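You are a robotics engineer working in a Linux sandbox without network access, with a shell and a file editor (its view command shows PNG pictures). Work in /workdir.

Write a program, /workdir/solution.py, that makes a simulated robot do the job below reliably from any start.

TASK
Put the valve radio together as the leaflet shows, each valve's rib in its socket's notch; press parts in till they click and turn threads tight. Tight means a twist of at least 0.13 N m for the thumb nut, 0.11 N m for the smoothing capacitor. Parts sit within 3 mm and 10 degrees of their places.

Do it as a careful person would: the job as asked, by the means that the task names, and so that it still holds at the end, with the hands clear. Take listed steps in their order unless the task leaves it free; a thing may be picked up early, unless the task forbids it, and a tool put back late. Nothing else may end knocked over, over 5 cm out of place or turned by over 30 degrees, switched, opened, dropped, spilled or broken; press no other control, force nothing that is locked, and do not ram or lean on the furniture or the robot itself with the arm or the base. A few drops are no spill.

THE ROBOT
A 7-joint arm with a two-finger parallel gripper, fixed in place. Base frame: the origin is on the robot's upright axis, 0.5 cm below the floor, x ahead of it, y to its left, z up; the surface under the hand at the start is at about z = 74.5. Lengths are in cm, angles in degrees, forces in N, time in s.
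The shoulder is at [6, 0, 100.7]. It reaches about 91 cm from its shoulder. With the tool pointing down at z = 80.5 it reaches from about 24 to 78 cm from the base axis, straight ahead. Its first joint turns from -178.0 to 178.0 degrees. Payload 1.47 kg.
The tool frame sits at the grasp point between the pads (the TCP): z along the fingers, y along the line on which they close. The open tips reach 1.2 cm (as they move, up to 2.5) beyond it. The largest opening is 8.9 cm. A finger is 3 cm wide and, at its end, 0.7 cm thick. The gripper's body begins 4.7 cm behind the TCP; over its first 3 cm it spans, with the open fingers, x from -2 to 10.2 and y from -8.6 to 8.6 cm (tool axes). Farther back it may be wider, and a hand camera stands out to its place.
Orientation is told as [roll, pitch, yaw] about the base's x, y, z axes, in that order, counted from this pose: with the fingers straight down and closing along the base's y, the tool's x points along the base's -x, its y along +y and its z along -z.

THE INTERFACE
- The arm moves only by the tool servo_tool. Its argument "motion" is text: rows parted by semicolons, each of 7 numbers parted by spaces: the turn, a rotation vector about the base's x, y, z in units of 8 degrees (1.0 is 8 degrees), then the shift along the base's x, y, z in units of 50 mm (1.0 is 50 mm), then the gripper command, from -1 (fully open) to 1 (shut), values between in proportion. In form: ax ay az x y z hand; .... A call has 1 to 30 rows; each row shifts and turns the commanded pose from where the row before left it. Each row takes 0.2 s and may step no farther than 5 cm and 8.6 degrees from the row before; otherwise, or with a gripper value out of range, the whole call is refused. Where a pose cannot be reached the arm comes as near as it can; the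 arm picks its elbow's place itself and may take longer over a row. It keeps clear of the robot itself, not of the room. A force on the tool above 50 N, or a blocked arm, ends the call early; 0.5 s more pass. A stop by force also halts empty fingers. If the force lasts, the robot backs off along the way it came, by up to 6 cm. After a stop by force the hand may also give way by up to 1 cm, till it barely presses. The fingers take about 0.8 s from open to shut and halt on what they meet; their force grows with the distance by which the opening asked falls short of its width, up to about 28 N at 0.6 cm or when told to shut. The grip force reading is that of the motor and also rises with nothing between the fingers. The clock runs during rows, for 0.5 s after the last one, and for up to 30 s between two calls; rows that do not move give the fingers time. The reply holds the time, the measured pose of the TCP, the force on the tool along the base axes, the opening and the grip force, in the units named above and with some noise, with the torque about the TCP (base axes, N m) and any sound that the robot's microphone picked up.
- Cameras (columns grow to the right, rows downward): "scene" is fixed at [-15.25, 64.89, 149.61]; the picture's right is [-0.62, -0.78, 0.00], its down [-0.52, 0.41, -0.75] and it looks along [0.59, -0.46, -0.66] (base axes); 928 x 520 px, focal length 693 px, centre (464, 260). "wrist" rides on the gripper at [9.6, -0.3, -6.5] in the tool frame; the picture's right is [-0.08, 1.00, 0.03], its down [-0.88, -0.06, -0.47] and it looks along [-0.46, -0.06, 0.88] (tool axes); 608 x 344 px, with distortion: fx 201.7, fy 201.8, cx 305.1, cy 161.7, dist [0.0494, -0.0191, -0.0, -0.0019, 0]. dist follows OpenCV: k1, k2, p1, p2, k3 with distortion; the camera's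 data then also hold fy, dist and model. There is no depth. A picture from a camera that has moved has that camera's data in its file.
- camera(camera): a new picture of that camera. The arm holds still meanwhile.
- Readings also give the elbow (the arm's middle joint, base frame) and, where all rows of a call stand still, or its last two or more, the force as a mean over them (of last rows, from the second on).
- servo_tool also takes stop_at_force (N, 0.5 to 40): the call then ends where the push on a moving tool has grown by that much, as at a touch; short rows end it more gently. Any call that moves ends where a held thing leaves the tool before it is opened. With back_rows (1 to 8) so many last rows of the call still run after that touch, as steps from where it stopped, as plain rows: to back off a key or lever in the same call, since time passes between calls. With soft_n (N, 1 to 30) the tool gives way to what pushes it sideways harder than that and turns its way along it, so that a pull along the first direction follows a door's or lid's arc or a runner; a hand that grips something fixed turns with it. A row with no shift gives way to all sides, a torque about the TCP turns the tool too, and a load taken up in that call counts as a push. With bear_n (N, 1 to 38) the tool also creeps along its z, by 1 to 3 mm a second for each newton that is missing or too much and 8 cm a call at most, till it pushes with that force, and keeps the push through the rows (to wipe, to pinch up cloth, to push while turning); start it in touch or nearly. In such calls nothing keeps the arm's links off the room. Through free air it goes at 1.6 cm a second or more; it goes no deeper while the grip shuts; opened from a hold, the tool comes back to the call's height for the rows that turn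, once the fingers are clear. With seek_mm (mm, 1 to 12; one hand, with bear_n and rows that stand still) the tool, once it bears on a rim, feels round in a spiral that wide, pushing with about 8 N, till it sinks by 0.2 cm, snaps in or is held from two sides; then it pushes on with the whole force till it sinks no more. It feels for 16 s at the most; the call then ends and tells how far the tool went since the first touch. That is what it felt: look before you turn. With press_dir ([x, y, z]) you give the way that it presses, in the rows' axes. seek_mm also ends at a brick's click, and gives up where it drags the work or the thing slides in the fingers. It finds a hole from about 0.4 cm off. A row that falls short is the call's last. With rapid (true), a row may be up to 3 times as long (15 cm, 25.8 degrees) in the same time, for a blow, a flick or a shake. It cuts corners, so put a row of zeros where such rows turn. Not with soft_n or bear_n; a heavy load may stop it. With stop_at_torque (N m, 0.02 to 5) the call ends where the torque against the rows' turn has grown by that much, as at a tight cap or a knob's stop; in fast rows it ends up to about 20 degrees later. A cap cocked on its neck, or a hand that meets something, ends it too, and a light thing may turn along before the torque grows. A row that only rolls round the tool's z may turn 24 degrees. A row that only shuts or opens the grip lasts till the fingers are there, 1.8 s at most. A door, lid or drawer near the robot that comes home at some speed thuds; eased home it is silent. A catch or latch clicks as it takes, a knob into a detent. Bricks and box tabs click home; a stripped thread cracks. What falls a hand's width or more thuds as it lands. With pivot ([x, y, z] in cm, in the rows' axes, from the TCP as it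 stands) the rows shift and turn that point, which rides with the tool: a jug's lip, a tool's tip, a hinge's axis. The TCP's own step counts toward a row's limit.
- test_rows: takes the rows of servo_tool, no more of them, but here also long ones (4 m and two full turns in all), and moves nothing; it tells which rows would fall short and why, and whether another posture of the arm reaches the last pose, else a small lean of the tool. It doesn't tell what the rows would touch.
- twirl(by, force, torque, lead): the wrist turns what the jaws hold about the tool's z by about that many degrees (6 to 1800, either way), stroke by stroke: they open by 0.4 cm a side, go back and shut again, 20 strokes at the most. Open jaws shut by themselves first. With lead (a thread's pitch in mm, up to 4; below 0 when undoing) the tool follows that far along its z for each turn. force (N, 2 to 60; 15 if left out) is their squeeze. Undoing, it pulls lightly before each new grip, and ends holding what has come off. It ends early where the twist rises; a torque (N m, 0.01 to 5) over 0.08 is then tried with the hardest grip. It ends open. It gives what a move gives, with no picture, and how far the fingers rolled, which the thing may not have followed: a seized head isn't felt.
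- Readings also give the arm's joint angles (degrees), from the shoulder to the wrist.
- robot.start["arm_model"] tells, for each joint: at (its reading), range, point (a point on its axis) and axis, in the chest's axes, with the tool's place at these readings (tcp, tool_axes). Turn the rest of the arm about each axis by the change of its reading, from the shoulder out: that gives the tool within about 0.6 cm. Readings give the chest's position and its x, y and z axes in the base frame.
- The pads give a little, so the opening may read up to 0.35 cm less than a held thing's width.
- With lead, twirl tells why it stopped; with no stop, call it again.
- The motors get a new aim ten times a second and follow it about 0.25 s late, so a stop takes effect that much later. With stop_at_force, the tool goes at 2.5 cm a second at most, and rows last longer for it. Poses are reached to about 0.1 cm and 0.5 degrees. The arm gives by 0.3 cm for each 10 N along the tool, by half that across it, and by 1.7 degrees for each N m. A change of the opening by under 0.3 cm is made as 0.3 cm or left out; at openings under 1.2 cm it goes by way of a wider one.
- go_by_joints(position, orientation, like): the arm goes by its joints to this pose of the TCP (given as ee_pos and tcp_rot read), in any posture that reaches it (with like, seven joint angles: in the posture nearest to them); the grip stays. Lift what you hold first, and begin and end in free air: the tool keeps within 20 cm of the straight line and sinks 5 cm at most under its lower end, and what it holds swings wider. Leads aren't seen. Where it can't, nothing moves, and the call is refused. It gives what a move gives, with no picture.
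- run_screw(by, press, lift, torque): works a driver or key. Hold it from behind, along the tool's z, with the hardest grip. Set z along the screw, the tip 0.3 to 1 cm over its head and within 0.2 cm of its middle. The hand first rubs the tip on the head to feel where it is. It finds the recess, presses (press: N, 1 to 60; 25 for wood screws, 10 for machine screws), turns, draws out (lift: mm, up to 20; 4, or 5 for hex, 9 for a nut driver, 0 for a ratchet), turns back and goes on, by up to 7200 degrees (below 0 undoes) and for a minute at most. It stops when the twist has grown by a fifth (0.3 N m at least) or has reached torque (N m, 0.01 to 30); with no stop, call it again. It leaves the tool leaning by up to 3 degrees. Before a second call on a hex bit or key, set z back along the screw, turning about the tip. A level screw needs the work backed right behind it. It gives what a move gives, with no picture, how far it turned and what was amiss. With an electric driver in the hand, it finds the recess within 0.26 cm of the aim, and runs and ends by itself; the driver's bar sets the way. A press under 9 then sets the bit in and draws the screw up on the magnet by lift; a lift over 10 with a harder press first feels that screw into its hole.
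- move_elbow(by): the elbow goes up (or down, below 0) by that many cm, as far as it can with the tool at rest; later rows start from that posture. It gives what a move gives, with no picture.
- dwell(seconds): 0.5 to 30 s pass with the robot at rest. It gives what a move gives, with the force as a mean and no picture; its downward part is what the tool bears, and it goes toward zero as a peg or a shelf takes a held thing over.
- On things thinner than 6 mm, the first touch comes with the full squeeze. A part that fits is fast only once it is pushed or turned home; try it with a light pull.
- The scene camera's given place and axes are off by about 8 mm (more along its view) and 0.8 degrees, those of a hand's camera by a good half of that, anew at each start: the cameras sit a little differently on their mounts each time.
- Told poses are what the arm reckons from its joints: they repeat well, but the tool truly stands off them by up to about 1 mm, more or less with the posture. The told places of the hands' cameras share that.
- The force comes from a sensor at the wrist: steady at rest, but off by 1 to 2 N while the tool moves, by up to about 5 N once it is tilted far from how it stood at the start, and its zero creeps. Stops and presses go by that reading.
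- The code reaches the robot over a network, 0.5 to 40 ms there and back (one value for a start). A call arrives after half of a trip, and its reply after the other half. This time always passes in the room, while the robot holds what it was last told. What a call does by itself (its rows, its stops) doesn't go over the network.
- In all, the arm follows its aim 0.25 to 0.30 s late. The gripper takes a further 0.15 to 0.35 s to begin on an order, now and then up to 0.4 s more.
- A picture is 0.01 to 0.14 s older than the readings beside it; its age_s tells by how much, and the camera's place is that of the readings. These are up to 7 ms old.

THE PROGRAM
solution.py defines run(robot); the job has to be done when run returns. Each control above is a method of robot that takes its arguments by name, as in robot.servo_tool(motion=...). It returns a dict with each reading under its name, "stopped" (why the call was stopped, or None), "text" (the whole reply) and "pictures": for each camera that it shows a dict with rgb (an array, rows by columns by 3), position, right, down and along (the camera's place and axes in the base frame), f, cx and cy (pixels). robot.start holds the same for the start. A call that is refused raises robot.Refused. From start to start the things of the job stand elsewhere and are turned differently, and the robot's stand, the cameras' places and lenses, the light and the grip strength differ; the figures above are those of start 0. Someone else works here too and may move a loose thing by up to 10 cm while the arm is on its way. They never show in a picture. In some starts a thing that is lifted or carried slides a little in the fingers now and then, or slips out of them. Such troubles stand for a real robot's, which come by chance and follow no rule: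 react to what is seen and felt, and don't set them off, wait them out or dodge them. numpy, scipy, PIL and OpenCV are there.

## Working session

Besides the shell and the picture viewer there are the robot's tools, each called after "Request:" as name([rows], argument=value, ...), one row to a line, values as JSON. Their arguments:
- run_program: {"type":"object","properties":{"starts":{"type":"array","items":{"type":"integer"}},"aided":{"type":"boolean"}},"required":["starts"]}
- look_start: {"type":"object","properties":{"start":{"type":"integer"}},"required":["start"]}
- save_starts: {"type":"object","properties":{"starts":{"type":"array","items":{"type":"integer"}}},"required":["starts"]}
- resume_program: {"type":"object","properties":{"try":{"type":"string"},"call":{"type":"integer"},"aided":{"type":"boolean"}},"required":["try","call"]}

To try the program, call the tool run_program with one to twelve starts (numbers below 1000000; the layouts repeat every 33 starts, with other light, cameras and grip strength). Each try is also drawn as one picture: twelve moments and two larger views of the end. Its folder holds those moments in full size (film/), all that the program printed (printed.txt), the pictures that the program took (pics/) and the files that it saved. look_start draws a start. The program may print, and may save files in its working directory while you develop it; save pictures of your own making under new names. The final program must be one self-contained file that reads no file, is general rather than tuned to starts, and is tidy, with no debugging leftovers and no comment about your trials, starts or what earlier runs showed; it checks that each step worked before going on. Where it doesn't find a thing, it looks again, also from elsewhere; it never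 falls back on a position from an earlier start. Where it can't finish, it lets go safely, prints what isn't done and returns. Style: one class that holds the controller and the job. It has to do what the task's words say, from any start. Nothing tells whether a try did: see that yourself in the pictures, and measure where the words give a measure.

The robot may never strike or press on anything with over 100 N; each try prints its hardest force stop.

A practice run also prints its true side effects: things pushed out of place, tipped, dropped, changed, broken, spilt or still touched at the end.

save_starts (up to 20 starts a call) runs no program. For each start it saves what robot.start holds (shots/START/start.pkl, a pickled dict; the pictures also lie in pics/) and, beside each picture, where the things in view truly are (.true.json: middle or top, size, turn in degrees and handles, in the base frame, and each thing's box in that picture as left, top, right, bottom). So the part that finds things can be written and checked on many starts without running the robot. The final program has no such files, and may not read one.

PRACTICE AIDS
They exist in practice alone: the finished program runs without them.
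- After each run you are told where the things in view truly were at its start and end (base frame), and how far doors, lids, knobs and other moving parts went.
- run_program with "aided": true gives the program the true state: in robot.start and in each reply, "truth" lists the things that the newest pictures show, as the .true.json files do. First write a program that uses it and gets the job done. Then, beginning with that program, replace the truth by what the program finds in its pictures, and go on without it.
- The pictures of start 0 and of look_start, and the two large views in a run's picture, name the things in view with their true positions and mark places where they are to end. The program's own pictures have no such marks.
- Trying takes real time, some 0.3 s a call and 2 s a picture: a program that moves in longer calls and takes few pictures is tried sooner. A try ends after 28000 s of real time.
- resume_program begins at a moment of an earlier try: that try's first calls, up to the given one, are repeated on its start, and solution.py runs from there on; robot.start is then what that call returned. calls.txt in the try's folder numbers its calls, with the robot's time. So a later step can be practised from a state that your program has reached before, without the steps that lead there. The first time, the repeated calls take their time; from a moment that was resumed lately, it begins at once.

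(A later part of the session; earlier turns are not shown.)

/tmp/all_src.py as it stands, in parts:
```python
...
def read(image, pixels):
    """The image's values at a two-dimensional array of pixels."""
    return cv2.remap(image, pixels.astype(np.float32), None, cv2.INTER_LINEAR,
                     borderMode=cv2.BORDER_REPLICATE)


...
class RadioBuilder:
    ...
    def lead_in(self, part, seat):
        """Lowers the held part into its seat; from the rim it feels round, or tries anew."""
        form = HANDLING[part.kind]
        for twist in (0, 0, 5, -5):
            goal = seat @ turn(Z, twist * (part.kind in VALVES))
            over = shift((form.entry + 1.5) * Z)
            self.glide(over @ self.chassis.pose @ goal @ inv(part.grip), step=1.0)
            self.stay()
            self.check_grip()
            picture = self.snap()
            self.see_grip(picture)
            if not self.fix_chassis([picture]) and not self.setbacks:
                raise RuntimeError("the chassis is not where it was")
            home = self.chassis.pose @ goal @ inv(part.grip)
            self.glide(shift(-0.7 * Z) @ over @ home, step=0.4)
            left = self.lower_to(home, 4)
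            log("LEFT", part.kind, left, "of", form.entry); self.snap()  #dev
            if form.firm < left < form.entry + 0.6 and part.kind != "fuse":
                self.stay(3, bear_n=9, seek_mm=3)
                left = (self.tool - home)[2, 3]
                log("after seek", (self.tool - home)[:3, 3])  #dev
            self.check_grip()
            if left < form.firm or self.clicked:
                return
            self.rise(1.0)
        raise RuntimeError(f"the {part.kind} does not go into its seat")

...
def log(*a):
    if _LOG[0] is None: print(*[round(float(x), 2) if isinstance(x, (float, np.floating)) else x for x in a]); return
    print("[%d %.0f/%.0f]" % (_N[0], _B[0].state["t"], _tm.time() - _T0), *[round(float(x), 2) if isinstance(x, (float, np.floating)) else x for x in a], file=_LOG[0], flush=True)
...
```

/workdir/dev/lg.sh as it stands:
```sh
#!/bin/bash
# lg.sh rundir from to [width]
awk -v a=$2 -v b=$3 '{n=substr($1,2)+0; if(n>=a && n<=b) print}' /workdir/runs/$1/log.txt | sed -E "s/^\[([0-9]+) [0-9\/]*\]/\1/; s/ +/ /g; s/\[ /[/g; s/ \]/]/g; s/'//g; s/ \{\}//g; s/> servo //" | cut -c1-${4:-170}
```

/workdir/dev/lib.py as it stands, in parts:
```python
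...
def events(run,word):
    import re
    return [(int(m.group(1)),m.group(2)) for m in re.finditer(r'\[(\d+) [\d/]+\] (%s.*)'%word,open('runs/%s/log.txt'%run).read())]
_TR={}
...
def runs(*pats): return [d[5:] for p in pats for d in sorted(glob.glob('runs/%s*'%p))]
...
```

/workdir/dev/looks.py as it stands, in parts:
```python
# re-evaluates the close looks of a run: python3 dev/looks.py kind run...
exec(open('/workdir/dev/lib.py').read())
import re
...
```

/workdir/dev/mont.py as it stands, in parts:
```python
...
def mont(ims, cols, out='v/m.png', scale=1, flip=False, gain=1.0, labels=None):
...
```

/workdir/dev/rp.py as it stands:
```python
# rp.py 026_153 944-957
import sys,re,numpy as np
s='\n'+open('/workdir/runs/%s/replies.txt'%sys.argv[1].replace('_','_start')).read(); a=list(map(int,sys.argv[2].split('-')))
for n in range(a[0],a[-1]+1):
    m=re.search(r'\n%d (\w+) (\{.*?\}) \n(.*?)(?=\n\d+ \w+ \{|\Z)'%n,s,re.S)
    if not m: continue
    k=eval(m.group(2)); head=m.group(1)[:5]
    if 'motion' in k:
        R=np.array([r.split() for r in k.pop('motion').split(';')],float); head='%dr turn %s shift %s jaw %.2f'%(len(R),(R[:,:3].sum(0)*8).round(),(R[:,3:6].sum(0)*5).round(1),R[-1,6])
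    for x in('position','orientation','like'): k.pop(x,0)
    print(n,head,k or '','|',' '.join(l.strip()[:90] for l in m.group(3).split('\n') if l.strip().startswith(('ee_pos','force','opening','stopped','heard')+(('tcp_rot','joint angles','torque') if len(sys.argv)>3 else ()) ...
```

```bash
cd /workdir && cat > /tmp/t4.py <<'E'
exec(open('/workdir/dev/lib.py').read())
for r in runs('02','03','04'):
    if not os.path.exists('runs/%s/log.txt'%r): continue
    D=events(r,'DONE fuse'); T=events(r,'top at')
    for n,t in events(r,'LEFT fuse'):
        d=[(m,x) for m,x in D if m>n][:1]; tp=[x for m,x in T if n<m<n+10][:1]
        if not tp or not d: continue
        s='%s_%s L%s top%s %s'%(r[1:3],r[9:],t.split()[2],tp[0][7:],d[0][1][10:].replace('True ','').replace('False','NO'))
        print(s,end=' | ')
E
python3 /tmp/t4.py | fold -w 200; ls runs/042_start1023 | grep -v pkl | head; python3 dev/rp.py 041_1015 763-767
```

```text
34_217 L0.51 top0.48 -0.02 | 34_230 L0.36 top0.37 -0.01 | 34_231 L0.55 top0.45 -0.01 | 34_232 L0.31 top0.41 0.08 | 34_233 L0.36 top0.43 0.03 | 34_234 L0.41 top0.45 -0.03 | 34_235 L0.51 top0.41 -0.02 |
 34_237 L0.49 top0.46 -0.0 | 34_238 L0.49 top0.43 NO 0.16 | 36_239 L0.36 top0.41 0.0 | 36_240 L0.41 top0.49 0.05 | 36_241 L0.2 top0.37 0.09 | 36_242 L0.48 top0.46 -0.04 | 36_243 L0.46 top0.41 -0.07 | 
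36_244 L0.48 top0.43 -0.01 | 36_245 L0.44 top0.42 -0.03 | 36_246 L0.44 top0.45 -0.05 | 36_247 L0.41 top0.4 -0.02 | 36_248 L0.21 top0.36 0.1 | 41_1008 L0.39 top0.44 0.05 | 41_1009 L0.44 top0.45 0.03 | 
41_1010 L0.52 top0.44 -0.07 | 41_1011 L0.75 top0.45 -0.15 | 41_1012 L0.5 top0.43 -0.01 | 41_1013 L0.36 top0.39 -0.01 | 41_1014 L0.39 top0.48 -0.03 | 41_1015 L0.46 top0.44 -0.38 | 41_1015 L0.38 top0.46
 -0.02 | 41_1016 L0.44 top0.38 -0.03 | 41_1017 L0.5 top0.47 0.0 | 42_1018 L0.35 top0.45 -0.02 | 42_1019 L0.46 top0.44 -0.05 | 42_1020 L0.42 top0.41 -0.01 | 42_1021 L0.45 top0.45 -0.0 | 42_1022 L0.39 t
op0.37 0.04 | 42_1023 L0.47 top-0.46 NO -0.48 | 42_1024 L0.44 top0.45 -0.02 | 42_1025 L0.38 top0.42 0.07 | 42_1026 L0.42 top0.41 -0.05 | 42_1027 L0.25 top0.43 0.15 | calls.txt
f0085_look_knob.jpg
f0091_look_clear.jpg
f0097_look_fuse.jpg
f0104_look_grey.jpg
f0109_last_grey.jpg
f0127_look_grey.jpg
f0134_last_grey.jpg
f0141_chassis_chassis.jpg
f0141_hand_grey.jpg
763 2r turn [ 0.  0. -0.] shift [ 0.  -0.  -0.7] jaw 1.00  | ee_pos: [29.39, -24.88, 83.93] force: [0.9, 1.2, 0.1] opening: 3.93
764 15r turn [ 0.  0. -0.] shift [ 0.   0.  -1.8] jaw 1.00 {'stop_at_force': 4} | ee_pos: [29.4, -24.88, 83.04] force: [1.1, 1.0, -0.5] opening: 3.93 stopped in row 9: the force on the tool changed by as much as was asked; the commanded pos
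766 1r turn [0. 0. 0.] shift [0. 0. 0.] jaw -0.05  | ee_pos: [29.4, -24.88, 83.15] force: [0.5, 1.1, 0.1] opening: 4.64
767 1r turn [0. 0. 0.] shift [0. 0. 0.] jaw -0.05  | ee_pos: [29.39, -24.88, 83.14] force: [0.4, 1.3, 0.0] opening: 4.64
```

```bash
cd /workdir && dev/lg.sh 042_start1018 110 140 130 | grep -v -E "chassis" | head -14;  dev/lg.sh 042_start1018 212 262 130 | grep -v -E "chassis"| head -16; dev/lg.sh 042_start1025 632 740 130 | grep -v -E "chassis" | head -44
```

```text
115 look grey [(-1.0, 0.58, 89)] [43.92 -18.41 77.57] 
115 plan grey 3.6 lean 31.18 58.0 to [50.92 -21.26 74.63] 0.0
120 last look 0.39 [0.12 0.14]
121 TROUBLE the fingers met something beside the grey [(mount, 2126), (insert, 2096), (make_ready, 1967), (take, 1825)]
132 look grey [(0.78, 0.78, 87)] [63.74 49.37 75.83] 
132 plan grey 5.54 lean 22.83 22.83 to [59.48 -13.4 75.74] 87.17
137 last look 0.62 [0.04 -0.]
139 lift 0.0 1.8 0.0 0.0
216 look grey [(-1.0, 0.6, 88)] [44.1 -18.39 77.57] 
216 plan grey 3.38 lean 37.07 51.0 to [48.42 -18.76 74.63] 0.0
221 last look 0.36 [0.21 0.2]
222 TROUBLE the fingers met something beside the grey [(mount, 2126), (insert, 2096), (make_ready, 1967), (take, 1825)]
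235 look grey [(-1.0, 0.6, 88)] [44.22 -18.32 77.56] 
235 plan grey 4.12 lean 58.48 30.0 to [45.92 -18.76 74.63] 0.0
240 last look 0.56 [0.01 0.05]
241 TROUBLE the fingers met something beside the grey [(mount, 2126), (insert, 2096), (make_ready, 1967), (take, 1825)]
252 look grey [(-1.0, 0.6, 88)] [44.54 -18.17 77.56] 
252 plan grey 5.58 lean 27.81 65.0 to [53.42 -18.76 74.63] 0.0
257 last look 0.34 [-0.02 0.06]
259 lift 0.0 1.8 0.0 0.0
638 look capacitor [(-1.0, 0.5, 88)] [43.91 -33.98 76.34] 
638 plan capacitor 3.21 lean 37.29 51.0 to [44.18 -35.99 73.4] 0.0
643 last look 0.48 [-0.01 0.02]
644 TROUBLE the fingers met something beside the capacitor [(mount, 2126), (insert, 2096), (make_ready, 1967), (take, 1825)]
655 look capacitor [(-1.0, 0.51, 89)] [43.97 -34.09 76.33] 
655 plan capacitor 3.44 lean 59.2 30.0 to [44.18 -35.99 73.4] 0.0
659 last look 0.66 [-0.1 -0.07]
660 TROUBLE the fingers met something beside the capacitor [(mount, 2126), (insert, 2096), (make_ready, 1967), (take, 1825)]
671 look capacitor [(-1.0, 0.5, 88)] [43.88 -34.35 76.34] 
671 plan capacitor 5.27 lean 58.25 30.0 to [44.18 -35.99 73.4] 0.0
675 last look 0.65 [-0.07 -0.07]
676 TROUBLE the fingers met something beside the capacitor [(mount, 2126), (insert, 2096), (make_ready, 1967), (take, 1825)]
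688 look capacitor [(-1.0, 0.49, 88)] [43.77 -34.57 76.39] 
688 plan capacitor 5.48 lean 37.51 51.0 to [44.18 -35.99 73.4] 0.0
692 last look 0.68 [0.01 0.01]
693 TROUBLE the fingers met something beside the capacitor [(mount, 2126), (insert, 2096), (make_ready, 1967), (take, 1825)]
704 look capacitor [(-1.0, 0.51, 88)] [43.78 -34.78 76.32] 
704 plan capacitor 6.06 lean 27.96 65.0 to [44.18 -38.49 73.4] 0.0
709 last look 0.65 [0.02 0.03]
711 lift 0.0 1.8 0.0 0.0
715 put down -0.69
726 look capacitor [(0.51, 0.45, 96)] [47.44 -37.18 75.6] 
732 look capacitor [(0.6, 0.7, 87)] [47.09 -37.3 75.73] 
732 plan capacitor 3.69 lean 36.77 51.0 to [44.18 -35.99 73.4] 0.0
737 last look 0.87 [-0.1 -0.]
738 TROUBLE the fingers met something beside the capacitor [(mount, 2126), (insert, 2096), (make_ready, 1967), (take, 1825)]
```

```bash
cd /workdir && grep -v '#dev$' src/f_motion.py; grep -n "^MARGINS" -B3 -A2 src/*.py; grep -n "^def hand_balls" -A28 src/*.py | cut -d- -f3-; grep -n "^def tip" -A5 src/*.py | cut -d- -f3-
```

```text
# ---------------------------------------------------------------- the job

class RadioBuilder:
    """Holds the controller and the job. A step that goes wrong raises RuntimeError."""

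    def __init__(self, robot):
        self.robot, self.state = robot, robot.start
        self.arm = arm_of(robot.start)
        self.shoulder = self.arm.points[0]
        self.lens = lens_of(robot.start["pictures"]["wrist"])
        self.eye_told = inv(self.tool) @ self.camera_pose(robot.start["pictures"]["wrist"])
        self.eye_fix = np.eye(4)
        self.gain = np.ones(3, np.float32)
        self.palette = palette_of(COLOURS)
        self.table, self.scale, self.unknown_height = 74.5, 0.975, 30.0
        self.things, self.held, self.width = [], None, WIDEST
        self.aim, self.sounds = self.tool, ""
        self.setbacks, self.dice = 0, np.random.default_rng(0)
        self.bound_for, self.failures = self.tool, []
        self.lost, self.blanks, self.doubts = None, [], []
        self.felt_offset = 0.0  # how much higher things are felt than they are seen

    # ---- readings

    @property
    def tool(self):
        pose = shift(self.state["ee_pos"])
        pose[:3, :3] = Rotation.from_euler("xyz", self.state["tcp_rot"], degrees=True).as_matrix()
        return pose @ DOWN

    @property
    def joints(self):
        return np.array(self.state["joint angles"], float)

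    @property
    def eye(self):
        return self.eye_told @ self.eye_fix

    @staticmethod
    def camera_pose(data):
        pose = shift(data["position"])
        pose[:3, :3] = np.c_[data["right"], data["down"], data["along"]]
        return pose

    # ---- planning

    def room(self, points, sizes, ignore=(), slack=0.0):
        """The least room that rows of balls have; the table may be nearer by the slack."""
        gaps = points[..., 2] - sizes - self.table - self.unknown_height + slack
        low, high = points.min((0, 1)) - 10, points.max((0, 1)) + 10
        for thing in self.things:
            model = MODELS[thing.kind]
            middle = apply(thing.pose, model.middle * self.scale)
            far = norm(middle - np.clip(middle, low, high)) > norm(model.high - model.middle)
            if not (far or thing is self.held or any(thing is other for other in ignore)):
                local = apply(inv(thing.pose @ grow(self.scale)), points)
                gaps = np.minimum(gaps, gap_to(model, local, sizes / self.scale) * self.scale)
        return gaps.min(1)

    def hand_room(self, poses, width=None, ignore=(), slack=0.0):
        """The room round the hand at poses; all but the fingers' ends are given some to spare."""
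        balls = hand_balls(self.width if width is None else width, self.eye[:3, 3])
        points = balls[:, :3] @ poses[:, :3, :3].swapaxes(1, 2) + poses[:, None, :3, 3]
        sizes = balls[:, 3] + 0.3 * (balls[:, 3] > 1.2)
        column = norm(points[..., :2] - self.shoulder[:2]) - sizes - 9.5
        return np.minimum(self.room(points, sizes, ignore, slack), column.min(1))

    def load_room(self, poses, slack):
        if self.held is None:
            return np.full(len(poses), np.inf)
        points = MODELS[self.held.kind].points
        points = apply(self.held.grip, points[::len(points) // 70 + 1] * self.scale)
        points = points @ poses[:, :3, :3].swapaxes(1, 2) + poses[:, None, :3, 3]
        return self.room(points, 0.0, slack=slack)

    def arm_room(self, joints):
        return self.room(*arm_balls(self.arm, joints)) - 1.0

    def body_room(self, poses, joints, slack=0.0):
        return np.min([self.hand_room(poses, slack=slack), self.load_room(poses, slack),
                       self.arm_room(joints)], 0)

    def choose(self, poses, costs, room_of, need, wish=1.5, back=0.0, most_roll=180.0):
        """The cheapest of the tool's poses that has room and is within reach, or None.

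        The arm must also be able to draw back from it by as much as is asked. After setbacks
        the choice is varied, so that what failed is not simply done again.
        """
        costs = costs + 0.3 * self.setbacks * self.dice.random(len(costs))
        for failed in self.failures:
            alike = np.abs(np.sum(poses[:, :3, 1:3] * failed[:3, 1:3], 1)).min(1) > 0.95
            costs = costs + 2.0 * (alike & (distance(poses, failed) < 6))
        best, order = None, np.argsort(costs)
        for first in range(0, len(order), 150):
            batch = order[first:first + 150]
            if costs[batch[0]] >= (best.cost if best else np.inf):
                break
            room = room_of(poses[batch])
            batch, room = batch[room > need], room[room > need]
            if not len(batch):
                continue
            joints, reached = inverse(self.arm, poses[batch])
            if back:
                reached &= inverse(self.arm, poses[batch] @ shift(-back * Z), joints)[1]
            reached &= (self.arm_room(joints) > 0.5) & (np.abs(joints[:, 6]) < most_roll)
            total = costs[batch] + strain(joints) + np.abs(joints - self.joints).max(1) / 300
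            tightness = np.clip((wish - room) / (wish - need), 0, 1)
            total += np.where(reached, 2 * tightness ** 2, np.inf)
            at = total.argmin()
            if total[at] < (best.cost if best else np.inf):
                best = Record(index=batch[at], pose=poses[batch[at]], joints=joints[at],
                              cost=total[at])
        return best

    # ---- moving

    def command(self, control, **arguments):
        """Runs one of the robot's controls; tells why it was stopped, if it was."""
        try:
            self.state = getattr(self.robot, control)(**arguments)
        except self.robot.Refused as refusal:
            raise RuntimeError(f"{control} was refused: {refusal}") from refusal
        self.aim = self.tool
        self.sounds += str(self.state.get("heard") or "")
        return self.state["stopped"]

    def run_rows(self, rows, jaw=None, **options):
        """Sends rows of turn (degrees) and shift (cm); tells why they stopped, if they did."""
        jaw = (1.0 if self.held else 1 - 2 * self.width / WIDEST) if jaw is None else jaw
        aim = self.aim
        for first in range(0, len(rows), 30):
            text = "; ".join(" ".join(f"{value:.5f}" for value in (*row[:3] / 8, *row[3:] / 5, jaw))
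                             for row in rows[first:first + 30])
            if self.command("servo_tool", motion=text, **options):
                return self.state["stopped"]
        for row in rows:
            aim = shift(row[3:]) @ turned(aim, row[:3])
        # Rows count from the commanded pose, round which the readings scatter.
        if distance(aim, self.tool) < 0.2 and norm(turn_between(aim, self.tool)) < 1:
            self.aim = blend(aim, self.tool, 0.3)
        return None

    def stay(self, count=1, **options):
        return self.run_rows([np.zeros(6)] * count, **options)

    def rows_through(self, goals, step=4.0, swing=8.0):
        rows = []
        for a, b in zip([self.aim] + goals, goals):
            whole = np.r_[turn_between(a, b), (b - a)[:3, 3]]
            count = int(max(norm(whole[:3]) / swing, norm(whole[3:]) / step)) + 1
            rows += [whole / count] * count
        return rows

    def glide(self, *goals, step=4.0):
        """Moves in straight lines through free air."""
        if self.run_rows(self.rows_through(list(goals), step)):
            raise RuntimeError(f"a move was stopped: {self.state['stopped']}")
        if distance(goals[-1], self.tool) > 1.0 or norm(turn_between(goals[-1], self.tool)) > 4:
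            raise RuntimeError("a move fell short")

    def lack_of_room(self, joints):
        """How much room a way through these postures lacks. Away from its ends it is to pass
        over whatever may stand on the table."""
        poses = forward(self.arm, joints)[0]
        room = self.body_room(poses, joints)
        need = np.min([room[end] - 0.25 + distance(poses, poses[end]) / 12 for end in (0, -1)], 0)
        lack = (np.minimum(need, 1.8) - room).max()
        abroad = np.min([norm((poses - poses[end])[:, :2, 3]) for end in (0, -1)], 0) > 9
        if abroad.any() and lack < 1:
            slack = min(0.0, self.unknown_height - 7)
            return max(lack, -self.body_room(poses[abroad], joints[abroad], slack).min())
        return lack

    def raised(self, pose, height):
        """The pose lifted till the hand and its load are that high over the table."""
        lowest = (apply(pose, hand_balls(self.width, self.eye[:3, 3])[:, :3])[:, 2] - 1.5).min()
        if self.held:
            points = apply(pose @ self.held.grip, MODELS[self.held.kind].points * self.scale)
            lowest = min(lowest, points[:, 2].min())
        rise = max(0.0, self.table + height - lowest)
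        out = (pose[:3, 3] - 24.7 * pose[:3, 2] - self.shoulder) * (1, 1, 0)
        return shift(rise * (Z - 0.3 * (norm(out) > 62) * unit(out))) @ pose

    def lifts(self, pose, joints):
        """Postures, from low to high, by way of which the arm can come to a pose or leave it."""
        poses = np.array([pose @ shift(-6 * Z), *(self.raised(pose, up) for up in (9, 14, 20, 28))])
        postures, reached = inverse(self.arm, poses, joints)
        reared = [joints - (0, angle, 0, 0, 0, 0, 0) for angle in (10, 22, 40)
                  if joints[1] - angle > -40]
        return [joints, *postures[reached], *reared, np.r_[joints[0], 0, 0, 95, joints[4:]]]

    def swing(self, a, b):
        """Goes from one posture to another, in parts if the tool would swing wide or sag."""
        poses = forward(self.arm, np.linspace(a, b, int(norm(a - b) / 12) + 3))[0]
        places = poses[:, :3, 3]
        if np.abs(a - b).max() < 0.5:
            return
        if self.held:
            self.glide(*poses[1:])
        elif (norm(places - np.linspace(places[0], places[-1], len(places))).max() > 13
              or places[:, 2].min() < places[[0, -1], 2].min() - 3):
            self.swing(a, (a + b) / 2)
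            self.swing((a + b) / 2, b)
        else:
            angles = Rotation.from_matrix((poses[-1] @ DOWN)[:3, :3]).as_euler("xyz", degrees=True)
            try:
                self.command("go_by_joints", position=places[-1].tolist(),
                             orientation=angles.tolist(), like=b.tolist())
            except RuntimeError:
                self.glide(*poses[1:])
            if self.state["stopped"]:
                raise RuntimeError(f"a move was stopped: {self.state['stopped']}")

    def level_ways(self, goal, joints):
        """Ways, from low to high, that rise, go across and come down: their poses and postures."""
        shares = np.linspace(0, 1, int(norm(joints - self.joints) / 12) + 2)
        swung = forward(self.arm, np.linspace(self.joints, joints, len(shares)))[0]
        for height, bulge in itertools.product((0, 8, 11, 14, 17), (0, 1)):
            a, b = self.raised(self.tool, height), self.raised(goal, height)
            bow = (swung - np.linspace(swung[0], swung[-1], len(shares)))[:, :3, 3] * (1, 1, 0)
            across = swung.copy()
            across[:, :3, 3] = np.linspace(a, b, len(shares))[:, :3, 3] + bulge * bow
            poses = np.array([self.tool, a, *across[1:-1], b, goal])
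            seeds = self.joints + np.outer([0, *shares, 1], joints - self.joints)
            postures, reached = inverse(self.arm, poses, seeds)
            if reached[1:].all() and np.abs(postures - seeds).max() < 40:
                yield list(poses[1:]), postures

    def joint_ways(self, goal, joints):
        """Ways, the shortest first, from posture to posture."""
        routes = np.array([(self.joints, a, b, joints) for a, b in itertools.product(
            self.lifts(self.tool, self.joints), self.lifts(goal, joints))])
        for route in routes[np.argsort(norm(np.diff(routes, axis=1)).sum(1))]:
            yield None, route

    def travel(self, goal, joints):
        """Takes the tool to a pose in free air, in about that posture. A load is carried low."""
        self.bound_for, joints = goal, inverse(self.arm, goal[None], joints)[0][0]
        ways, change, best = self.joint_ways(goal, joints), np.abs(joints - self.joints), (1.0,)
        if self.held or (change.max() < 75 and change[2] < 15):
            ways = itertools.chain(self.level_ways(goal, joints), ways)
        for poses, route in ways:
            lack = self.lack_of_room(np.concatenate([np.linspace(a, b, int(norm(a - b) / 3) + 2)
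                                                     for a, b in zip(route, route[1:])]))
            best = (lack, poses, route) if lack < best[0] else best
            if lack < 0:
                break
        if len(best) == 1:
            raise RuntimeError("there is no free way for the arm")
        _, poses, route = best
        if poses:
            self.glide(*poses)
        else:
            for a, b in zip(route, route[1:]):
                self.swing(a, b)

    # ---- looking

    def snap(self):
        """A picture of the hand camera, with a mask of what the fingers leave open."""
        data = self.robot.camera(camera="wrist")["pictures"]["wrist"]
        picture = Record(lens=self.lens, rgb=data["rgb"], told=self.camera_pose(data),
                         hand=hand_model(self.state["opening"]))
        return self.develop(picture)

    def develop(self, picture):
        """Corrects for the camera's mount and colour cast, and notes what hides the table."""
        picture.pose = picture.told @ self.eye_fix
        picture.image = true_colours(picture.rgb, self.gain)
        fixed = [thing for thing in self.things if thing.kind in ("chassis", "leaflet")]
        scene = [(picture.hand, inv(self.eye))] + [self.shown(picture, thing) for thing in fixed]
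        rays = self.lens.rays.reshape(-1, 3)
        depth, _, owner = cast(scene, rays)
        heights = apply(picture.pose, rays * np.minimum(depth, 999)[:, None])[:, 2]
        cover = np.float32(np.select([owner < 0, owner == 0], [0, 9999], heights))
        cover = cv2.resize(cover.reshape(self.lens.rays.shape[:2]), self.lens.size)
        picture.cover = np.pad(cover[2:-2, 2:-2], 2, constant_values=9999)
        return picture

    def shown(self, picture, thing):
        return MODELS[thing.kind], inv(picture.pose) @ thing.pose @ grow(self.scale)

    def viewpoint(self, target, away, bearing=0.0, slant=0.0, spin=None):
        """A pose for looking at a point from about that distance, bearing and slant, or None."""
        more, swerve, tilt, roll = combos((0, 3, 7, 12), (0, -18, 18, -36, 36),
                                          (0, -18, 18, -36, 36), range(0, 360, 30))
        cameras = (shift(target) @ turn(Z, bearing) @ turn(Y, slant + tilt) @ turn(X, swerve)
                   @ shift((away + more)[:, None] * Z) @ turn(Z, roll) @ DOWN @ turn(X, -5))
        poses = cameras @ inv(self.eye)
        costs = more / 5 + np.hypot(swerve, tilt) / 20 + (lean(-poses[:, :3, 2]) / 60) ** 2
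        if spin is not None:
            costs += np.abs(wrap(heading(poses[:, :3, 0]) - spin)) / 60
        return self.choose(poses, costs, self.hand_room, 1.5, 2.4)

    def look_from(self, viewpoint):
        if viewpoint is None:
            raise RuntimeError("there is no place to look from")
        self.travel(viewpoint.pose, viewpoint.joints)
        self.stay()
        return self.snap()

    def look_at(self, *view):
        return self.look_from(self.viewpoint(*view))

    def looks(self, views):
        """The pictures from those of the views that are within reach."""
        return list(map(self.look_from, filter(None, itertools.starmap(self.viewpoint, views))))

    def around(self, picture, thing):
        """What may hide a thing in a picture, or lie behind it."""
        others = [other for other in self.things if other is not thing and other is not self.held
                  and norm(self.middle(other) - thing.pose[:3, 3]) < 40]
        scene = [self.shown(picture, other) for other in others]
        if self.held and self.held is not thing:
            pose = inv(self.eye) @ self.held.grip @ grow(self.scale)
            scene.append((MODELS[self.held.kind], pose))
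        return scene + [(picture.hand, inv(self.eye))]

src/b_models.py-208-}
src/b_models.py-209-CLICKING = (*VALVES, "can", "fuse", "plug", "knob")
src/b_models.py-210-# From ample to scant: how much wider than a part the fingers open, and the room left round them.
src/b_models.py:211:MARGINS = [(1.4, 0.4), (1.0, 0.25), (0.7, 0.1), (0.6, -0.1), (0.6, -0.35)]
src/b_models.py-212-TIGHT = {"nut": 0.13, "capacitor": 0.11}
src/b_models.py-213-
src/e_arm.py:78:def hand_balls(width, eye):
    """Balls (x, y, z, radius) in the tool's frame that cover the hand and its camera."""
    width = min(width, WIDEST)
    finger = [(x, 0.35, -z, 0.36) for x in (-1.2, -0.4, 0.4, 1.2) for z in (0.3, 1.1, 1.9, 2.7)]
    finger += [(x * side, *ball) for side in (-1, 1) for x, ball in
               ((0.8, (0.7, -3.7, 0.75)), (0.8, (1.3, -4.8, 1.0)), (0.5, (2.6, -6.1, 1.3)))]
    half = [ball + (0, width / 2, tip(width), 0) for ball in np.array(finger)]
    half += [(0, 0.3 * width + 4, tip(width) - 8.3, 1.8), (0, 2.2, -6.8, 2.2), (0, 2.8, -9.5, 3)]
    case = eye + (0.6, 0, -1)
    half += [(-4.4, 0.8, z, 1.5) for z in (-8.8, -10.5, -12.2)] + [(0, 3.3, -6.6, 1.9)]
    middle = [(0, 0, -6.8, 2.2), (0, 0, -10.5, 3.6), (0, 0, -13, 4.4), (0, -5.3, -17, 1.3)]
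    middle += [(2.6, 0, -6.6, 1.9), (5, 0, -7.4, 2), (*case, 2.9)]
    middle += [(*(case + ((3.5, 0, -14) - case) * share), 1.6) for share in (0.35, 0.6, 0.85)]
    return np.concatenate([half, np.array(half) * (1, -1, 1, 1), middle])


def hand_model(width):
    """The fingers and the palm, a little too large, as they hide things from the camera."""
    pieces, end = brick("mixed", 5, 12, -14, -4.6), tip(width)
    for side in (-1, 1):
        pieces += brick("mixed", 3.4, 1.4, end - 3.2, end + 0.2, (0, side * (width / 2 + 0.55)))
        pieces += brick("mixed", 3.6, 2.4, end - 5, end - 2.8, (0, side * (width / 2 + 1.05)))
        pieces += brick("mixed", 3.6, 4.6, -9, end - 4.4, (0, side * (width / 2 + 1.9)))
    return solid(pieces, 1)


def box_gap(offsets, half):
    out = np.abs(offsets) - half
    return norm(np.maximum(out, 0)) + np.minimum(out.max(-1), 0)
src/e_arm.py:73:def tip(width):
    """How far the finger tips reach beyond the TCP at an opening."""
    return np.sqrt(5.5 ** 2 - (width / 2 - 0.9) ** 2) - 3.0


def hand_balls(width, eye):
```

```bash
cd /workdir && dev/lg.sh 042_start1021 870 1040 150 | grep -v -E "chassis|twirl.*open [0-9.]*$" | head -60; echo; dev/lg.sh 042_start1022 940 1075 150 | grep -v -E "chassis|twirl.*open [0-9.]*$" | head -40
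```

```text
872 look nut [(0.61, 0.77, 0)] [43.98 -29.9 75.25] 
872 plan nut 1.72 lean 0.0 0.0 to [30.83 28.51 82.27] 0.0
876 last look 0.85 [-0.01 0.]
878 lift 0.0 1.8 0.0 0.0
883 in hand nut 0.13 0.71 [-0.04 0. 0.46] [-0. 2.47 0.]
883 SLID
885 LEFT nut 0.14 of 0.9
887 {bear_n: 3} z 85.58 F [-2.1 0.5 1.4] T [-0.02 0.08 0.01] open 1.81
888 {bear_n: 5, stop_at_torque: 0.12} z 85.54 F [-3.1 -0.4 4.9] T [-0.05 0.06 0.02] open 1.78
890 > move_ {by: 10} z 85.53 F [0.2 0.5 0.9] T [-0.1 0.03 0.] open 2.74 {out of reach, approached as far as the arm can: row 1}
892 > twirl {by: 165, force: 20, lead: 1.2, torque: 0.18} z 85.55 F [0.3 0. 1.1] T [-0.03 0.06 0.] open 2.81 {fingers rolled: 165.0, strokes: 2}
893 > move_ {by: 10} z 85.55 F [0.3 0.5 0.9] T [-0.09 0.06 -0.01] open 2.81 {out of reach, approached as far as the arm can: row 1}
895 > twirl {by: 165, force: 20, lead: 1.2, torque: 0.18} z 85.72 F [0.6 0.2 0.9] T [-0.04 0.08 0.] open 2.81 {fingers rolled: 165.0, strokes: 2}
896 > move_ {by: 10} z 85.72 F [0.7 0.3 0.7] T [-0.07 0.1 0.] open 2.81 {out of reach, approached as far as the arm can: row 1}
898 > twirl {by: 165, force: 20, lead: 1.2, torque: 0.18} z 85.69 F [0. 0.2 0.9] T [-0.04 0.01 0.] open 2.89 {fingers rolled: 165.0, strokes: 2}
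899 > move_ {by: 10} z 85.68 F [0.2 -0.3 0.9] T [0.03 0.04 0.] open 2.89 {out of reach, approached as far as the arm can: row 1}
901 > twirl {by: 165, force: 20, lead: 1.2, torque: 0.18} z 85.60 F [0.3 0.4 0.9] T [-0.08 0.04 0.01] open 2.89 {fingers rolled: 165.0, strokes: 2}
902 > move_ {by: 10} z 85.60 F [0.3 0.1 1.] T [-0.04 0.04 0.] open 2.89 {out of reach, approached as far as the arm can: row 1}
904 > twirl {by: 165, force: 20, lead: 1.2, torque: 0.18} z 85.71 F [0.4 -0.1 0.8] T [0. 0.05 0.01] open 2.81 {fingers rolled: 165.0, strokes: 2}
905 > move_ {by: 10} z 85.71 F [0.3 -0.2 0.9] T [0.01 0.04 0.01] open 2.81 {out of reach, approached as far as the arm can: row 1}
907 > twirl {by: 165, force: 20, lead: 1.2, torque: 0.18} z 85.65 F [0.4 0.4 1.1] T [-0.09 0.07 -0.01] open 2.81 {fingers rolled: 165.0, strokes: 2}
908 > move_ {by: 10} z 85.65 F [0.5 0.3 1.3] T [-0.08 0.08 -0.01] open 2.81 {out of reach, approached as far as the arm can: row 1}
910 > twirl {by: 165, force: 20, lead: 1.2, torque: 0.18} z 85.75 F [0.4 0.4 0.6] T [-0.07 0.06 -0.01] open 2.92 {fingers rolled: 165.0, strokes: 2}
911 > move_ {by: 10} z 85.75 F [0.5 0.5 0.6] T [-0.08 0.07 0.] open 2.92 {out of reach, approached as far as the arm can: row 1}
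913 > twirl {by: 165, force: 20, lead: 1.2, torque: 0.18} z 85.74 F [0.7 0.4 1.] T [-0.08 0.12 0.01] open 2.92 {fingers rolled: 165.0, strokes: 2}
914 > move_ {by: 10} z 85.73 F [0.7 0.1 1.2] T [-0.04 0.12 0.01] open 2.92 {out of reach, approached as far as the arm can: row 1}
916 > twirl {by: 165, force: 20, lead: 1.2, torque: 0.18} z 86.05 F [0.1 0.5 0.9] T [-0.08 0.01 0.01] open 0.00 {stopped: the grip shut on nothing, fi
917 > move_ {by: 10} z 86.08 F [0.6 0.1 1.] T [-0.03 0.09 0.] open 0.00 {out of reach, approached as far as the arm can: row 1}
919 > twirl {by: 165, force: 20, lead: 1.2, torque: 0.18} z 86.08 F [0.2 0. 1.] T [-0.01 0.03 0.] open 0.00 {stopped: the jaws are shut, and hold noth
920 > move_ {by: 10} z 86.08 F [0.1 0.1 0.8] T [-0.02 0.03 0.01] open 0.00 {out of reach, approached as far as the arm can: row 1}
921 z 85.85 F [0.2 0. 0.7] T [0. 0.12 0.] open 2.66 {out of reach, approached as far as the arm can: row 4 (row 4: joint 7 at its end (1 is at the sho
922 > twirl {by: 165, force: 20, lead: 1.2, torque: 0.18} z 85.96 F [0.1 0.1 1.5] T [-0.01 0.07 0.] open 0.00 {stopped: the jaws are shut, and hold no
923 > move_ {by: 10} z 85.96 F [0.2 0.5 1.5] T [-0.04 0.09 0.] open 0.00 {out of reach, approached as far as the arm can: row 1}
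924 z 86.14 F [0.1 -0.3 0.8] T [0.02 0.02 0.] open 2.66 {stopped: stopped in row 2: the arm was blocked; the commanded pose is now the measured one, o
925 > twirl {by: 165, force: 20, lead: 1.2, torque: 0.18} z 86.14 F [0.1 0. 1.] T [-0.02 0.02 0.01] open 0.00 {stopped: the jaws are shut, and hold no
926 > move_ {by: 10} z 86.26 F [0.3 0.1 1.3] T [-0.03 0.07 0.] open 0.00 {stopped: the arm was blocked; the commanded pose is now the measured one, ou
927 z 86.31 F [0.4 0.1 0.5] T [-0.03 0.07 0.] open 2.66 {out of reach, approached as far as the arm can: row 1 (row 1: joint 7 at its end (1 is at the
928 > twirl {by: 165, force: 20, lead: 1.2, torque: 0.18} z 86.31 F [0.3 0.3 0.6] T [-0.05 0.05 0.] open 0.00 {stopped: the jaws are shut, and hold no
929 > move_ {by: 10} z 86.31 F [0.4 0. 0.7] T [-0.01 0.07 0.] open 0.00 {out of reach, approached as far as the arm can: row 1}
930 z 86.31 F [0.5 0. 0.6] T [-0.01 0.08 0.] open 2.66 {out of reach, approached as far as the arm can: row 1 (row 1: joint 7 at its end (1 is at the 
931 > twirl {by: 165, force: 20, lead: 1.2, torque: 0.18} z 86.31 F [0.3 0.2 0.6] T [-0.04 0.05 0.] open 0.00 {stopped: the jaws are shut, and hold no
932 > move_ {by: 10} z 86.31 F [0.2 0.2 0.5] T [-0.04 0.04 0.] open 0.00 {out of reach, approached as far as the arm can: row 1}
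933 z 86.31 F [0.1 0.2 0.7] T [-0.04 0.02 0.] open 2.66 {out of reach, approached as far as the arm can: row 1 (row 1: joint 7 at its end (1 is at the
934 > twirl {by: 165, force: 20, lead: 1.2, torque: 0.18} z 86.31 F [0.3 0.3 0.6] T [-0.05 0.05 0.] open 0.00 {stopped: the jaws are shut, and hold no
935 > move_ {by: 10} z 86.31 F [0.4 0. 0.6] T [-0.01 0.07 0.] open 0.00 {out of reach, approached as far as the arm can: row 1}
936 z 86.31 F [0.3 0.2 0.4] T [-0.04 0.04 0.] open 2.66 {out of reach, approached as far as the arm can: row 1 (row 1: joint 7 at its end (1 is at the
937 > twirl {by: 165, force: 20, lead: 1.2, torque: 0.18} z 86.31 F [0.2 0. 0.6] T [-0.01 0.04 0.] open 0.00 {stopped: the jaws are shut, and hold not
938 > move_ {by: 10} z 86.31 F [0.5 0.2 0.6] T [-0.04 0.08 0.] open 0.00 {out of reach, approached as far as the arm can: row 1}
939 z 86.31 F [0.2 0.2 0.5] T [-0.04 0.04 0.] open 2.66 {out of reach, approached as far as the arm can: row 1 (row 1: joint 7 at its end (1 is at the
940 > twirl {by: 165, force: 20, lead: 1.2, torque: 0.18} z 86.31 F [0.4 0.3 0.6] T [-0.06 0.07 0.] open 0.00 {stopped: the jaws are shut, and hold no
941 > move_ {by: 10} z 86.31 F [0.3 0.1 0.8] T [-0.02 0.04 0.] open 0.00 {out of reach, approached as far as the arm can: row 1}
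942 z 86.31 F [0.4 0.1 0.5] T [-0.03 0.06 0.] open 2.66 {out of reach, approached as far as the arm can: row 1 (row 1: joint 7 at its end (1 is at the
943 > twirl {by: 165, force: 20, lead: 1.2, torque: 0.18} z 86.31 F [0.3 0. 0.5] T [-0.01 0.05 0.] open 0.00 {stopped: the jaws are shut, and hold not
944 > move_ {by: 10} z 86.31 F [0.3 0.2 0.5] T [-0.03 0.05 0.] open 0.00 {out of reach, approached as far as the arm can: row 1}
945 z 86.31 F [0.2 -0.1 0.5] T [0.01 0.04 0.] open 2.66 {out of reach, approached as far as the arm can: row 1 (row 1: joint 7 at its end (1 is at the
946 > twirl {by: 165, force: 20, lead: 1.2, torque: 0.18} z 86.31 F [0.5 0.1 0.8] T [-0.03 0.07 0.] open 0.00 {stopped: the jaws are shut, and hold no
947 > move_ {by: 10} z 86.31 F [-0.1 0.3 0.5] T [-0.06 -0.01 0.] open 0.00 {out of reach, approached as far as the arm can: row 1}
948 z 86.31 F [0.3 0.3 0.7] T [-0.06 0.06 0.] open 2.66 {out of reach, approached as far as the arm can: row 1 (row 1: joint 7 at its end (1 is at the
949 > twirl {by: 165, force: 20, lead: 1.2, torque: 0.18} z 86.31 F [0.4 0.1 0.6] T [-0.03 0.07 0.] open 0.00 {stopped: the jaws are shut, and hold no
950 > move_ {by: 10} z 86.31 F [0.1 0.3 0.6] T [-0.05 0.02 0.] open 0.00 {out of reach, approached as far as the arm can: row 1}

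940 look nut [(0.59, 0.8, 0)] [35.98 -20.51 74.98] 
940 plan nut 1.83 lean 0.0 0.0 to [40.14 27.08 81.88] 0.0
944 last look 0.89 [0.09 0.06]
946 lift 9.0 6.0 8.09 0.0
951 in hand nut 0.37 0.61 [-0.33 -0. 0.17] [-0. 0.65 0.]
951 SLID
953 LEFT nut 0.55 of 0.9
955 {bear_n: 3} z 85.51 F [-0.1 -0.7 2.7] T [0.16 0.11 -0.03] open 1.80
956 {bear_n: 5, stop_at_torque: 0.12} z 85.47 F [2. -2.8 4.3] T [0.11 0.07 -0.03] open 1.73
958 > move_ {by: 10} z 85.47 F [0.7 -1. -0.5] T [0.17 0.1 -0.04] open 2.64 {out of reach, approached as far as the arm can: row 1}
960 > twirl {by: 165, force: 20, lead: 1.2, torque: 0.18} z 85.13 F [0.9 -1. -0.7] T [0.17 0.14 -0.04] open 1.49 {stopped: the jaws are shut, and hold
961 > move_ {by: 10} z 85.13 F [0.8 -0.8 -0.6] T [0.12 0.11 -0.04] open 1.49 {out of reach, approached as far as the arm can: row 1}
963 > twirl {by: 165, force: 20, lead: 1.2, torque: 0.18} z 85.36 F [1.1 -1.2 -0.4] T [0.2 0.15 -0.03] open 1.87 {fingers rolled: 165.0, strokes: 2}
964 > move_ {by: 10} z 85.36 F [1. -1.2 -0.6] T [0.2 0.15 -0.03] open 1.87 {out of reach, approached as far as the arm can: row 1}
966 > twirl {by: 165, force: 20, lead: 1.2, torque: 0.18} z 84.95 F [0.9 -1.1 -0.2] T [0.19 0.13 -0.04] open 1.27 {fingers rolled: 165.0, strokes: 3}
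967 > move_ {by: 10} z 84.95 F [0.7 -1.2 -0.3] T [0.21 0.09 -0.04] open 1.27 {out of reach, approached as far as the arm can: row 1}
969 > twirl {by: 165, force: 20, lead: 1.2, torque: 0.18} z 85.29 F [1. -1.2 -0.1] T [0.19 0.14 -0.04] open 0.00 {stopped: the jaws are shut, and hold
970 > move_ {by: 10} z 85.29 F [1.2 -1. 0.] T [0.17 0.17 -0.05] open 0.00 {out of reach, approached as far as the arm can: row 1}
972 > twirl {by: 165, force: 20, lead: 1.2, torque: 0.18} z 85.29 F [1.1 -0.8 0.3] T [0.13 0.16 -0.04] open 0.00 {stopped: the jaws are shut, and hold
973 > move_ {by: 10} z 85.29 F [0.8 -0.7 0.2] T [0.13 0.11 -0.04] open 0.00 {out of reach, approached as far as the arm can: row 1}
974 z 85.21 F [1.2 -1. 0.] T [0.17 0.16 -0.03] open 2.59 {out of reach, approached as far as the arm can: row 3 (row 3: joint 7 at its end (1 is at th
975 > twirl {by: 165, force: 20, lead: 1.2, torque: 0.18} z 85.28 F [0.3 -0.6 0.1] T [0.11 0.04 -0.03] open 0.00 {stopped: the jaws are shut, and hold
976 > move_ {by: 10} z 85.28 F [0.3 -1.3 1.4] T [0.14 0.09 -0.03] open 0.00 {out of reach, approached as far as the arm can: row 1}
977 z 85.28 F [0.8 -0.7 -0.2] T [0.12 0.11 -0.03] open 2.59 {out of reach, approached as far as the arm can: row 1 (row 1: joint 7 at its end (1 is at
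978 > twirl {by: 165, force: 20, lead: 1.2, torque: 0.18} z 85.28 F [1.1 -0.9 -0.3] T [0.15 0.15 -0.03] open 0.00 {stopped: the jaws are shut, and hol
979 > move_ {by: 10} z 85.28 F [0.7 -1. 0.] T [0.17 0.1 -0.03] open 0.00 {out of reach, approached as far as the arm can: row 1}
980 z 85.28 F [1. -0.4 -0.1] T [0.09 0.14 -0.04] open 2.59 {out of reach, approached as far as the arm can: row 1 (row 1: joint 7 at its end (1 is at 
981 > twirl {by: 165, force: 20, lead: 1.2, torque: 0.18} z 85.28 F [1. -0.7 -0.3] T [0.13 0.13 -0.03] open 0.00 {stopped: the jaws are shut, and hold
982 > move_ {by: 10} z 85.28 F [1. -0.7 -0.1] T [0.14 0.14 -0.04] open 0.00 {out of reach, approached as far as the arm can: row 1}
983 z 85.28 F [1.1 -0.7 0.] T [0.13 0.16 -0.03] open 2.59 {out of reach, approached as far as the arm can: row 1 (row 1: joint 7 at its end (1 is at t
984 > twirl {by: 165, force: 20, lead: 1.2, torque: 0.18} z 85.28 F [1. -0.7 0.1] T [0.13 0.13 -0.03] open 0.00 {stopped: the jaws are shut, and hold 
985 > move_ {by: 10} z 85.28 F [0.9 -0.7 0.] T [0.13 0.13 -0.03] open 0.00 {out of reach, approached as far as the arm can: row 1}
986 z 85.28 F [1. -1. -0.2] T [0.17 0.13 -0.04] open 2.59 {out of reach, approached as far as the arm can: row 1 (row 1: joint 7 at its end (1 is at t
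987 > twirl {by: 165, force: 20, lead: 1.2, torque: 0.18} z 85.28 F [0.8 -1.2 -0.3] T [0.2 0.09 -0.03] open 0.00 {stopped: the jaws are shut, and hold
988 > move_ {by: 10} z 85.28 F [1.1 -1.1 -0.3] T [0.19 0.15 -0.03] open 0.00 {out of reach, approached as far as the arm can: row 1}
989 z 85.28 F [0.6 -1. -0.5] T [0.18 0.07 -0.03] open 2.59 {out of reach, approached as far as the arm can: row 1 (row 1: joint 7 at its end (1 is at 
990 > twirl {by: 165, force: 20, lead: 1.2, torque: 0.18} z 85.28 F [1.1 -1. -0.4] T [0.17 0.14 -0.03] open 0.00 {stopped: the jaws are shut, and hold
991 > move_ {by: 10} z 85.28 F [1. -0.8 -0.6] T [0.15 0.13 -0.04] open 0.00 {out of reach, approached as far as the arm can: row 1}
992 z 85.28 F [0.8 -1.4 -0.4] T [0.23 0.11 -0.03] open 2.59 {out of reach, approached as far as the arm can: row 1 (row 1: joint 7 at its end (1 is at
993 > twirl {by: 165, force: 20, lead: 1.2, torque: 0.18} z 85.28 F [1.1 -0.8 -0.5] T [0.13 0.16 -0.04] open 0.00 {stopped: the jaws are shut, and hol
```

```bash
cd /workdir && cat > /tmp/t4.py <<'E'
exec(open('/workdir/dev/lib.py').read())
import re
ims=[];L=[]
print(sorted(float(t.split()[2]) for r in runs('03','04') if os.path.exists('runs/%s/log.txt'%r) for n,t in events(r,'LEFT nut')))
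for r in runs('02','03','04'):
    if not os.path.exists('runs/%s/log.txt'%r): continue
    H=dict(events(r,'in hand')); Lf=events(r,'LEFT'); D=sorted(events(r,'DONE')+events(r,'TROUBLE'))
    for n,t in events(r,'SLID'):
        print(r[1:3],r[9:],n,re.sub(' +',' ',H[n][8:]),[x[5:] for m,x in Lf if n<m<n+4],[x[:30] for m,x in events(r,'after seek') if n<m<n+6],[x[:40] for m,x in D if m>n][:1])
        for f in glob.glob('runs/%s/f%04d_hand*'%(r,n)):
            im=cv2.imread(f)[...,::-1]; ims.append(cv2.resize(im,(260,260))); L.append(r[9:]+':%d'%n)
mont(ims,6,labels=L)
E
rm -f v/m.png; python3 /tmp/t4.py | cut -c1-700; dev/lg.sh 042_start1021 950 1040 150 | grep -E "LEFT|DONE|top at|bear|twist"
```

```text
[0.04, 0.08, 0.11, 0.14, 0.14, 0.2, 0.23, 0.23, 0.27, 0.27, 0.3, 0.3, 0.32, 0.32, 0.32, 0.33, 0.34, 0.34, 0.35, 0.36, 0.37, 0.37, 0.38, 0.38, 0.38, 0.39, 0.4, 0.4, 0.4, 0.4, 0.41, 0.41, 0.42, 0.42, 0.42, 0.42, 0.43, 0.44, 0.44, 0.44, 0.45, 0.45, 0.45, 0.46, 0.47, 0.47, 0.48, 0.48, 0.48, 0.49, 0.49, 0.49, 0.49, 0.49, 0.5, 0.51, 0.53, 0.53, 0.54, 0.55, 0.55, 0.57, 0.58, 0.6, 0.63, 0.65, 0.71, 0.72, 0.75, 0.75, 0.78, 0.84, 0.85, 0.87, 0.9, 1.01, 1.03, 1.03, 1.03, 1.36]
34 232 346 gold 0.19 0.78 [0.17 0. 0.3 ] [-0. -1.9 -0. ] ['gold 0.38 of 1.16'] [] ['DONE gold True 0.01']
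34 233 629 can 0.51 0.89 [-0.52 -0. 1.31] [ 0.01 -7.59 -0. ] ['can 0.5 of 0.76'] ['after seek [-0.28  0.21 -0.02]'] ['DONE can True 0.04']
34 235 598 can 0.33 0.52 [-0.42 -0. 0.39] [ 0.01 -1.39 -0. ] ['can 0.37 of 0.76'] ['after seek [-0.35  0.12 -0.27]'] ['DONE can True 0.04']
34 235 827 dial 0.31 0.54 [-0.26 -0. 0.19] [ 0.01 -0.41 0.06] ['dial -0.3 of 1.9'] [] ['DONE dial False -0.09']
36 241 214 grey 0.16 0.68 [-0.06 -0. -0.61] [ 0.01 -1.12 0. ] ['grey 0.32 of 1.16'] [] ['DONE grey True 0.13']
36 244 851 dial 0.41 0.96 [-0.09 -0.01 0.41] [ 0.01 -0.18 -0.07] ['dial -0.11 of 1.9'] [] ['DONE dial False -0.05']
41 1009 334 gold 0.25 0.81 [ 0.06 -0. 0.37] [ 0. -1.17 0. ] ['gold 0.34 of 1.16'] [] ['DONE gold True 0.04']
41 1012 913 nut 0.38 0.62 [ 0.04 -0. -0.33] [-0. -5.62 -0. ] ['nut 0.75 of 0.9'] ['after seek [0.06 0.03 0.76]'] ['TROUBLE the nut does not go into its sea']
41 1014 1087 knob 0.08 0.86 [-0.07 0. -0.31] [-0. -2.69 -0. ] ['knob 0.08 of 1.2'] [] ['DONE knob True 0.03']
41 1016 183 grey 0.17 0.68 [ 0.05 -0. -0.36] [0. 0.84 0. ] ['grey 0.36 of 1.16'] [] ['DONE grey True 0.01']
42 1021 883 nut 0.13 0.71 [-0.04 0. 0.46] [-0. 2.47 0. ] ['nut 0.14 of 0.9'] [] ['DONE nut True 0.06']
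42 1022 951 nut 0.37 0.61 [-0.33 -0. 0.17] [-0. 0.65 0. ] ['nut 0.55 of 0.9'] [] ['DONE nut False -0.3']
42 1023 634 can 0.6 0.9 [-0.19 -0. 0.39] [ 0.01 -1.52 -0. ] ['can 0.45 of 0.76'] ['after seek [-0.   -0.1  -0.01]'] ['DONE can True 0.04']
42 1025 201 grey 0.5 0.8 [ 0.13 -0. -0.33] [ 0.01 -1.52 -0. ] ['grey 1.2 of 1.16'] ['after seek [-0.22  0.11  0.24]'] ['DONE grey True 0.1']
42 1027 140 grey 0.27 0.72 [ 0.02 -0. -0.34] [ 0.01 -1.24 -0. ] ['grey 1.12 of 1.16'] ['after seek [-0.2  -0.14  0.36]'] ['DONE grey True 0.14']
42 1027 874 dial 0.35 0.91 [ 0.04 -0.01 0.35] [ 0.01 -0.2 0.01] ['dial -0.27 of 1.9'] [] ['DONE dial False -0.15']
961 top at 0.06
962 DONE nut True 0.06
991 LEFT nut 0.39 of 0.9
993 {bear_n: 3} z 85.32 F [0.7 0.2 0.8] T [-0.07 0.02 0.02] open 1.81
994 {bear_n: 5, stop_at_torque: 0.12} z 85.29 F [-0.7 0. 4.5] T [-0.02 0.13 0.02] open 1.78
1028 > twirl {by: 165, force: 20, lead: 1.2, torque: 0.18} z 85.21 F [0. 0.1 1.] T [-0.04 -0.01 0.] open 2.81 {stopped: the twist at the wrist rose to
1034 top at -0.03
1035 DONE nut True -0.03
```

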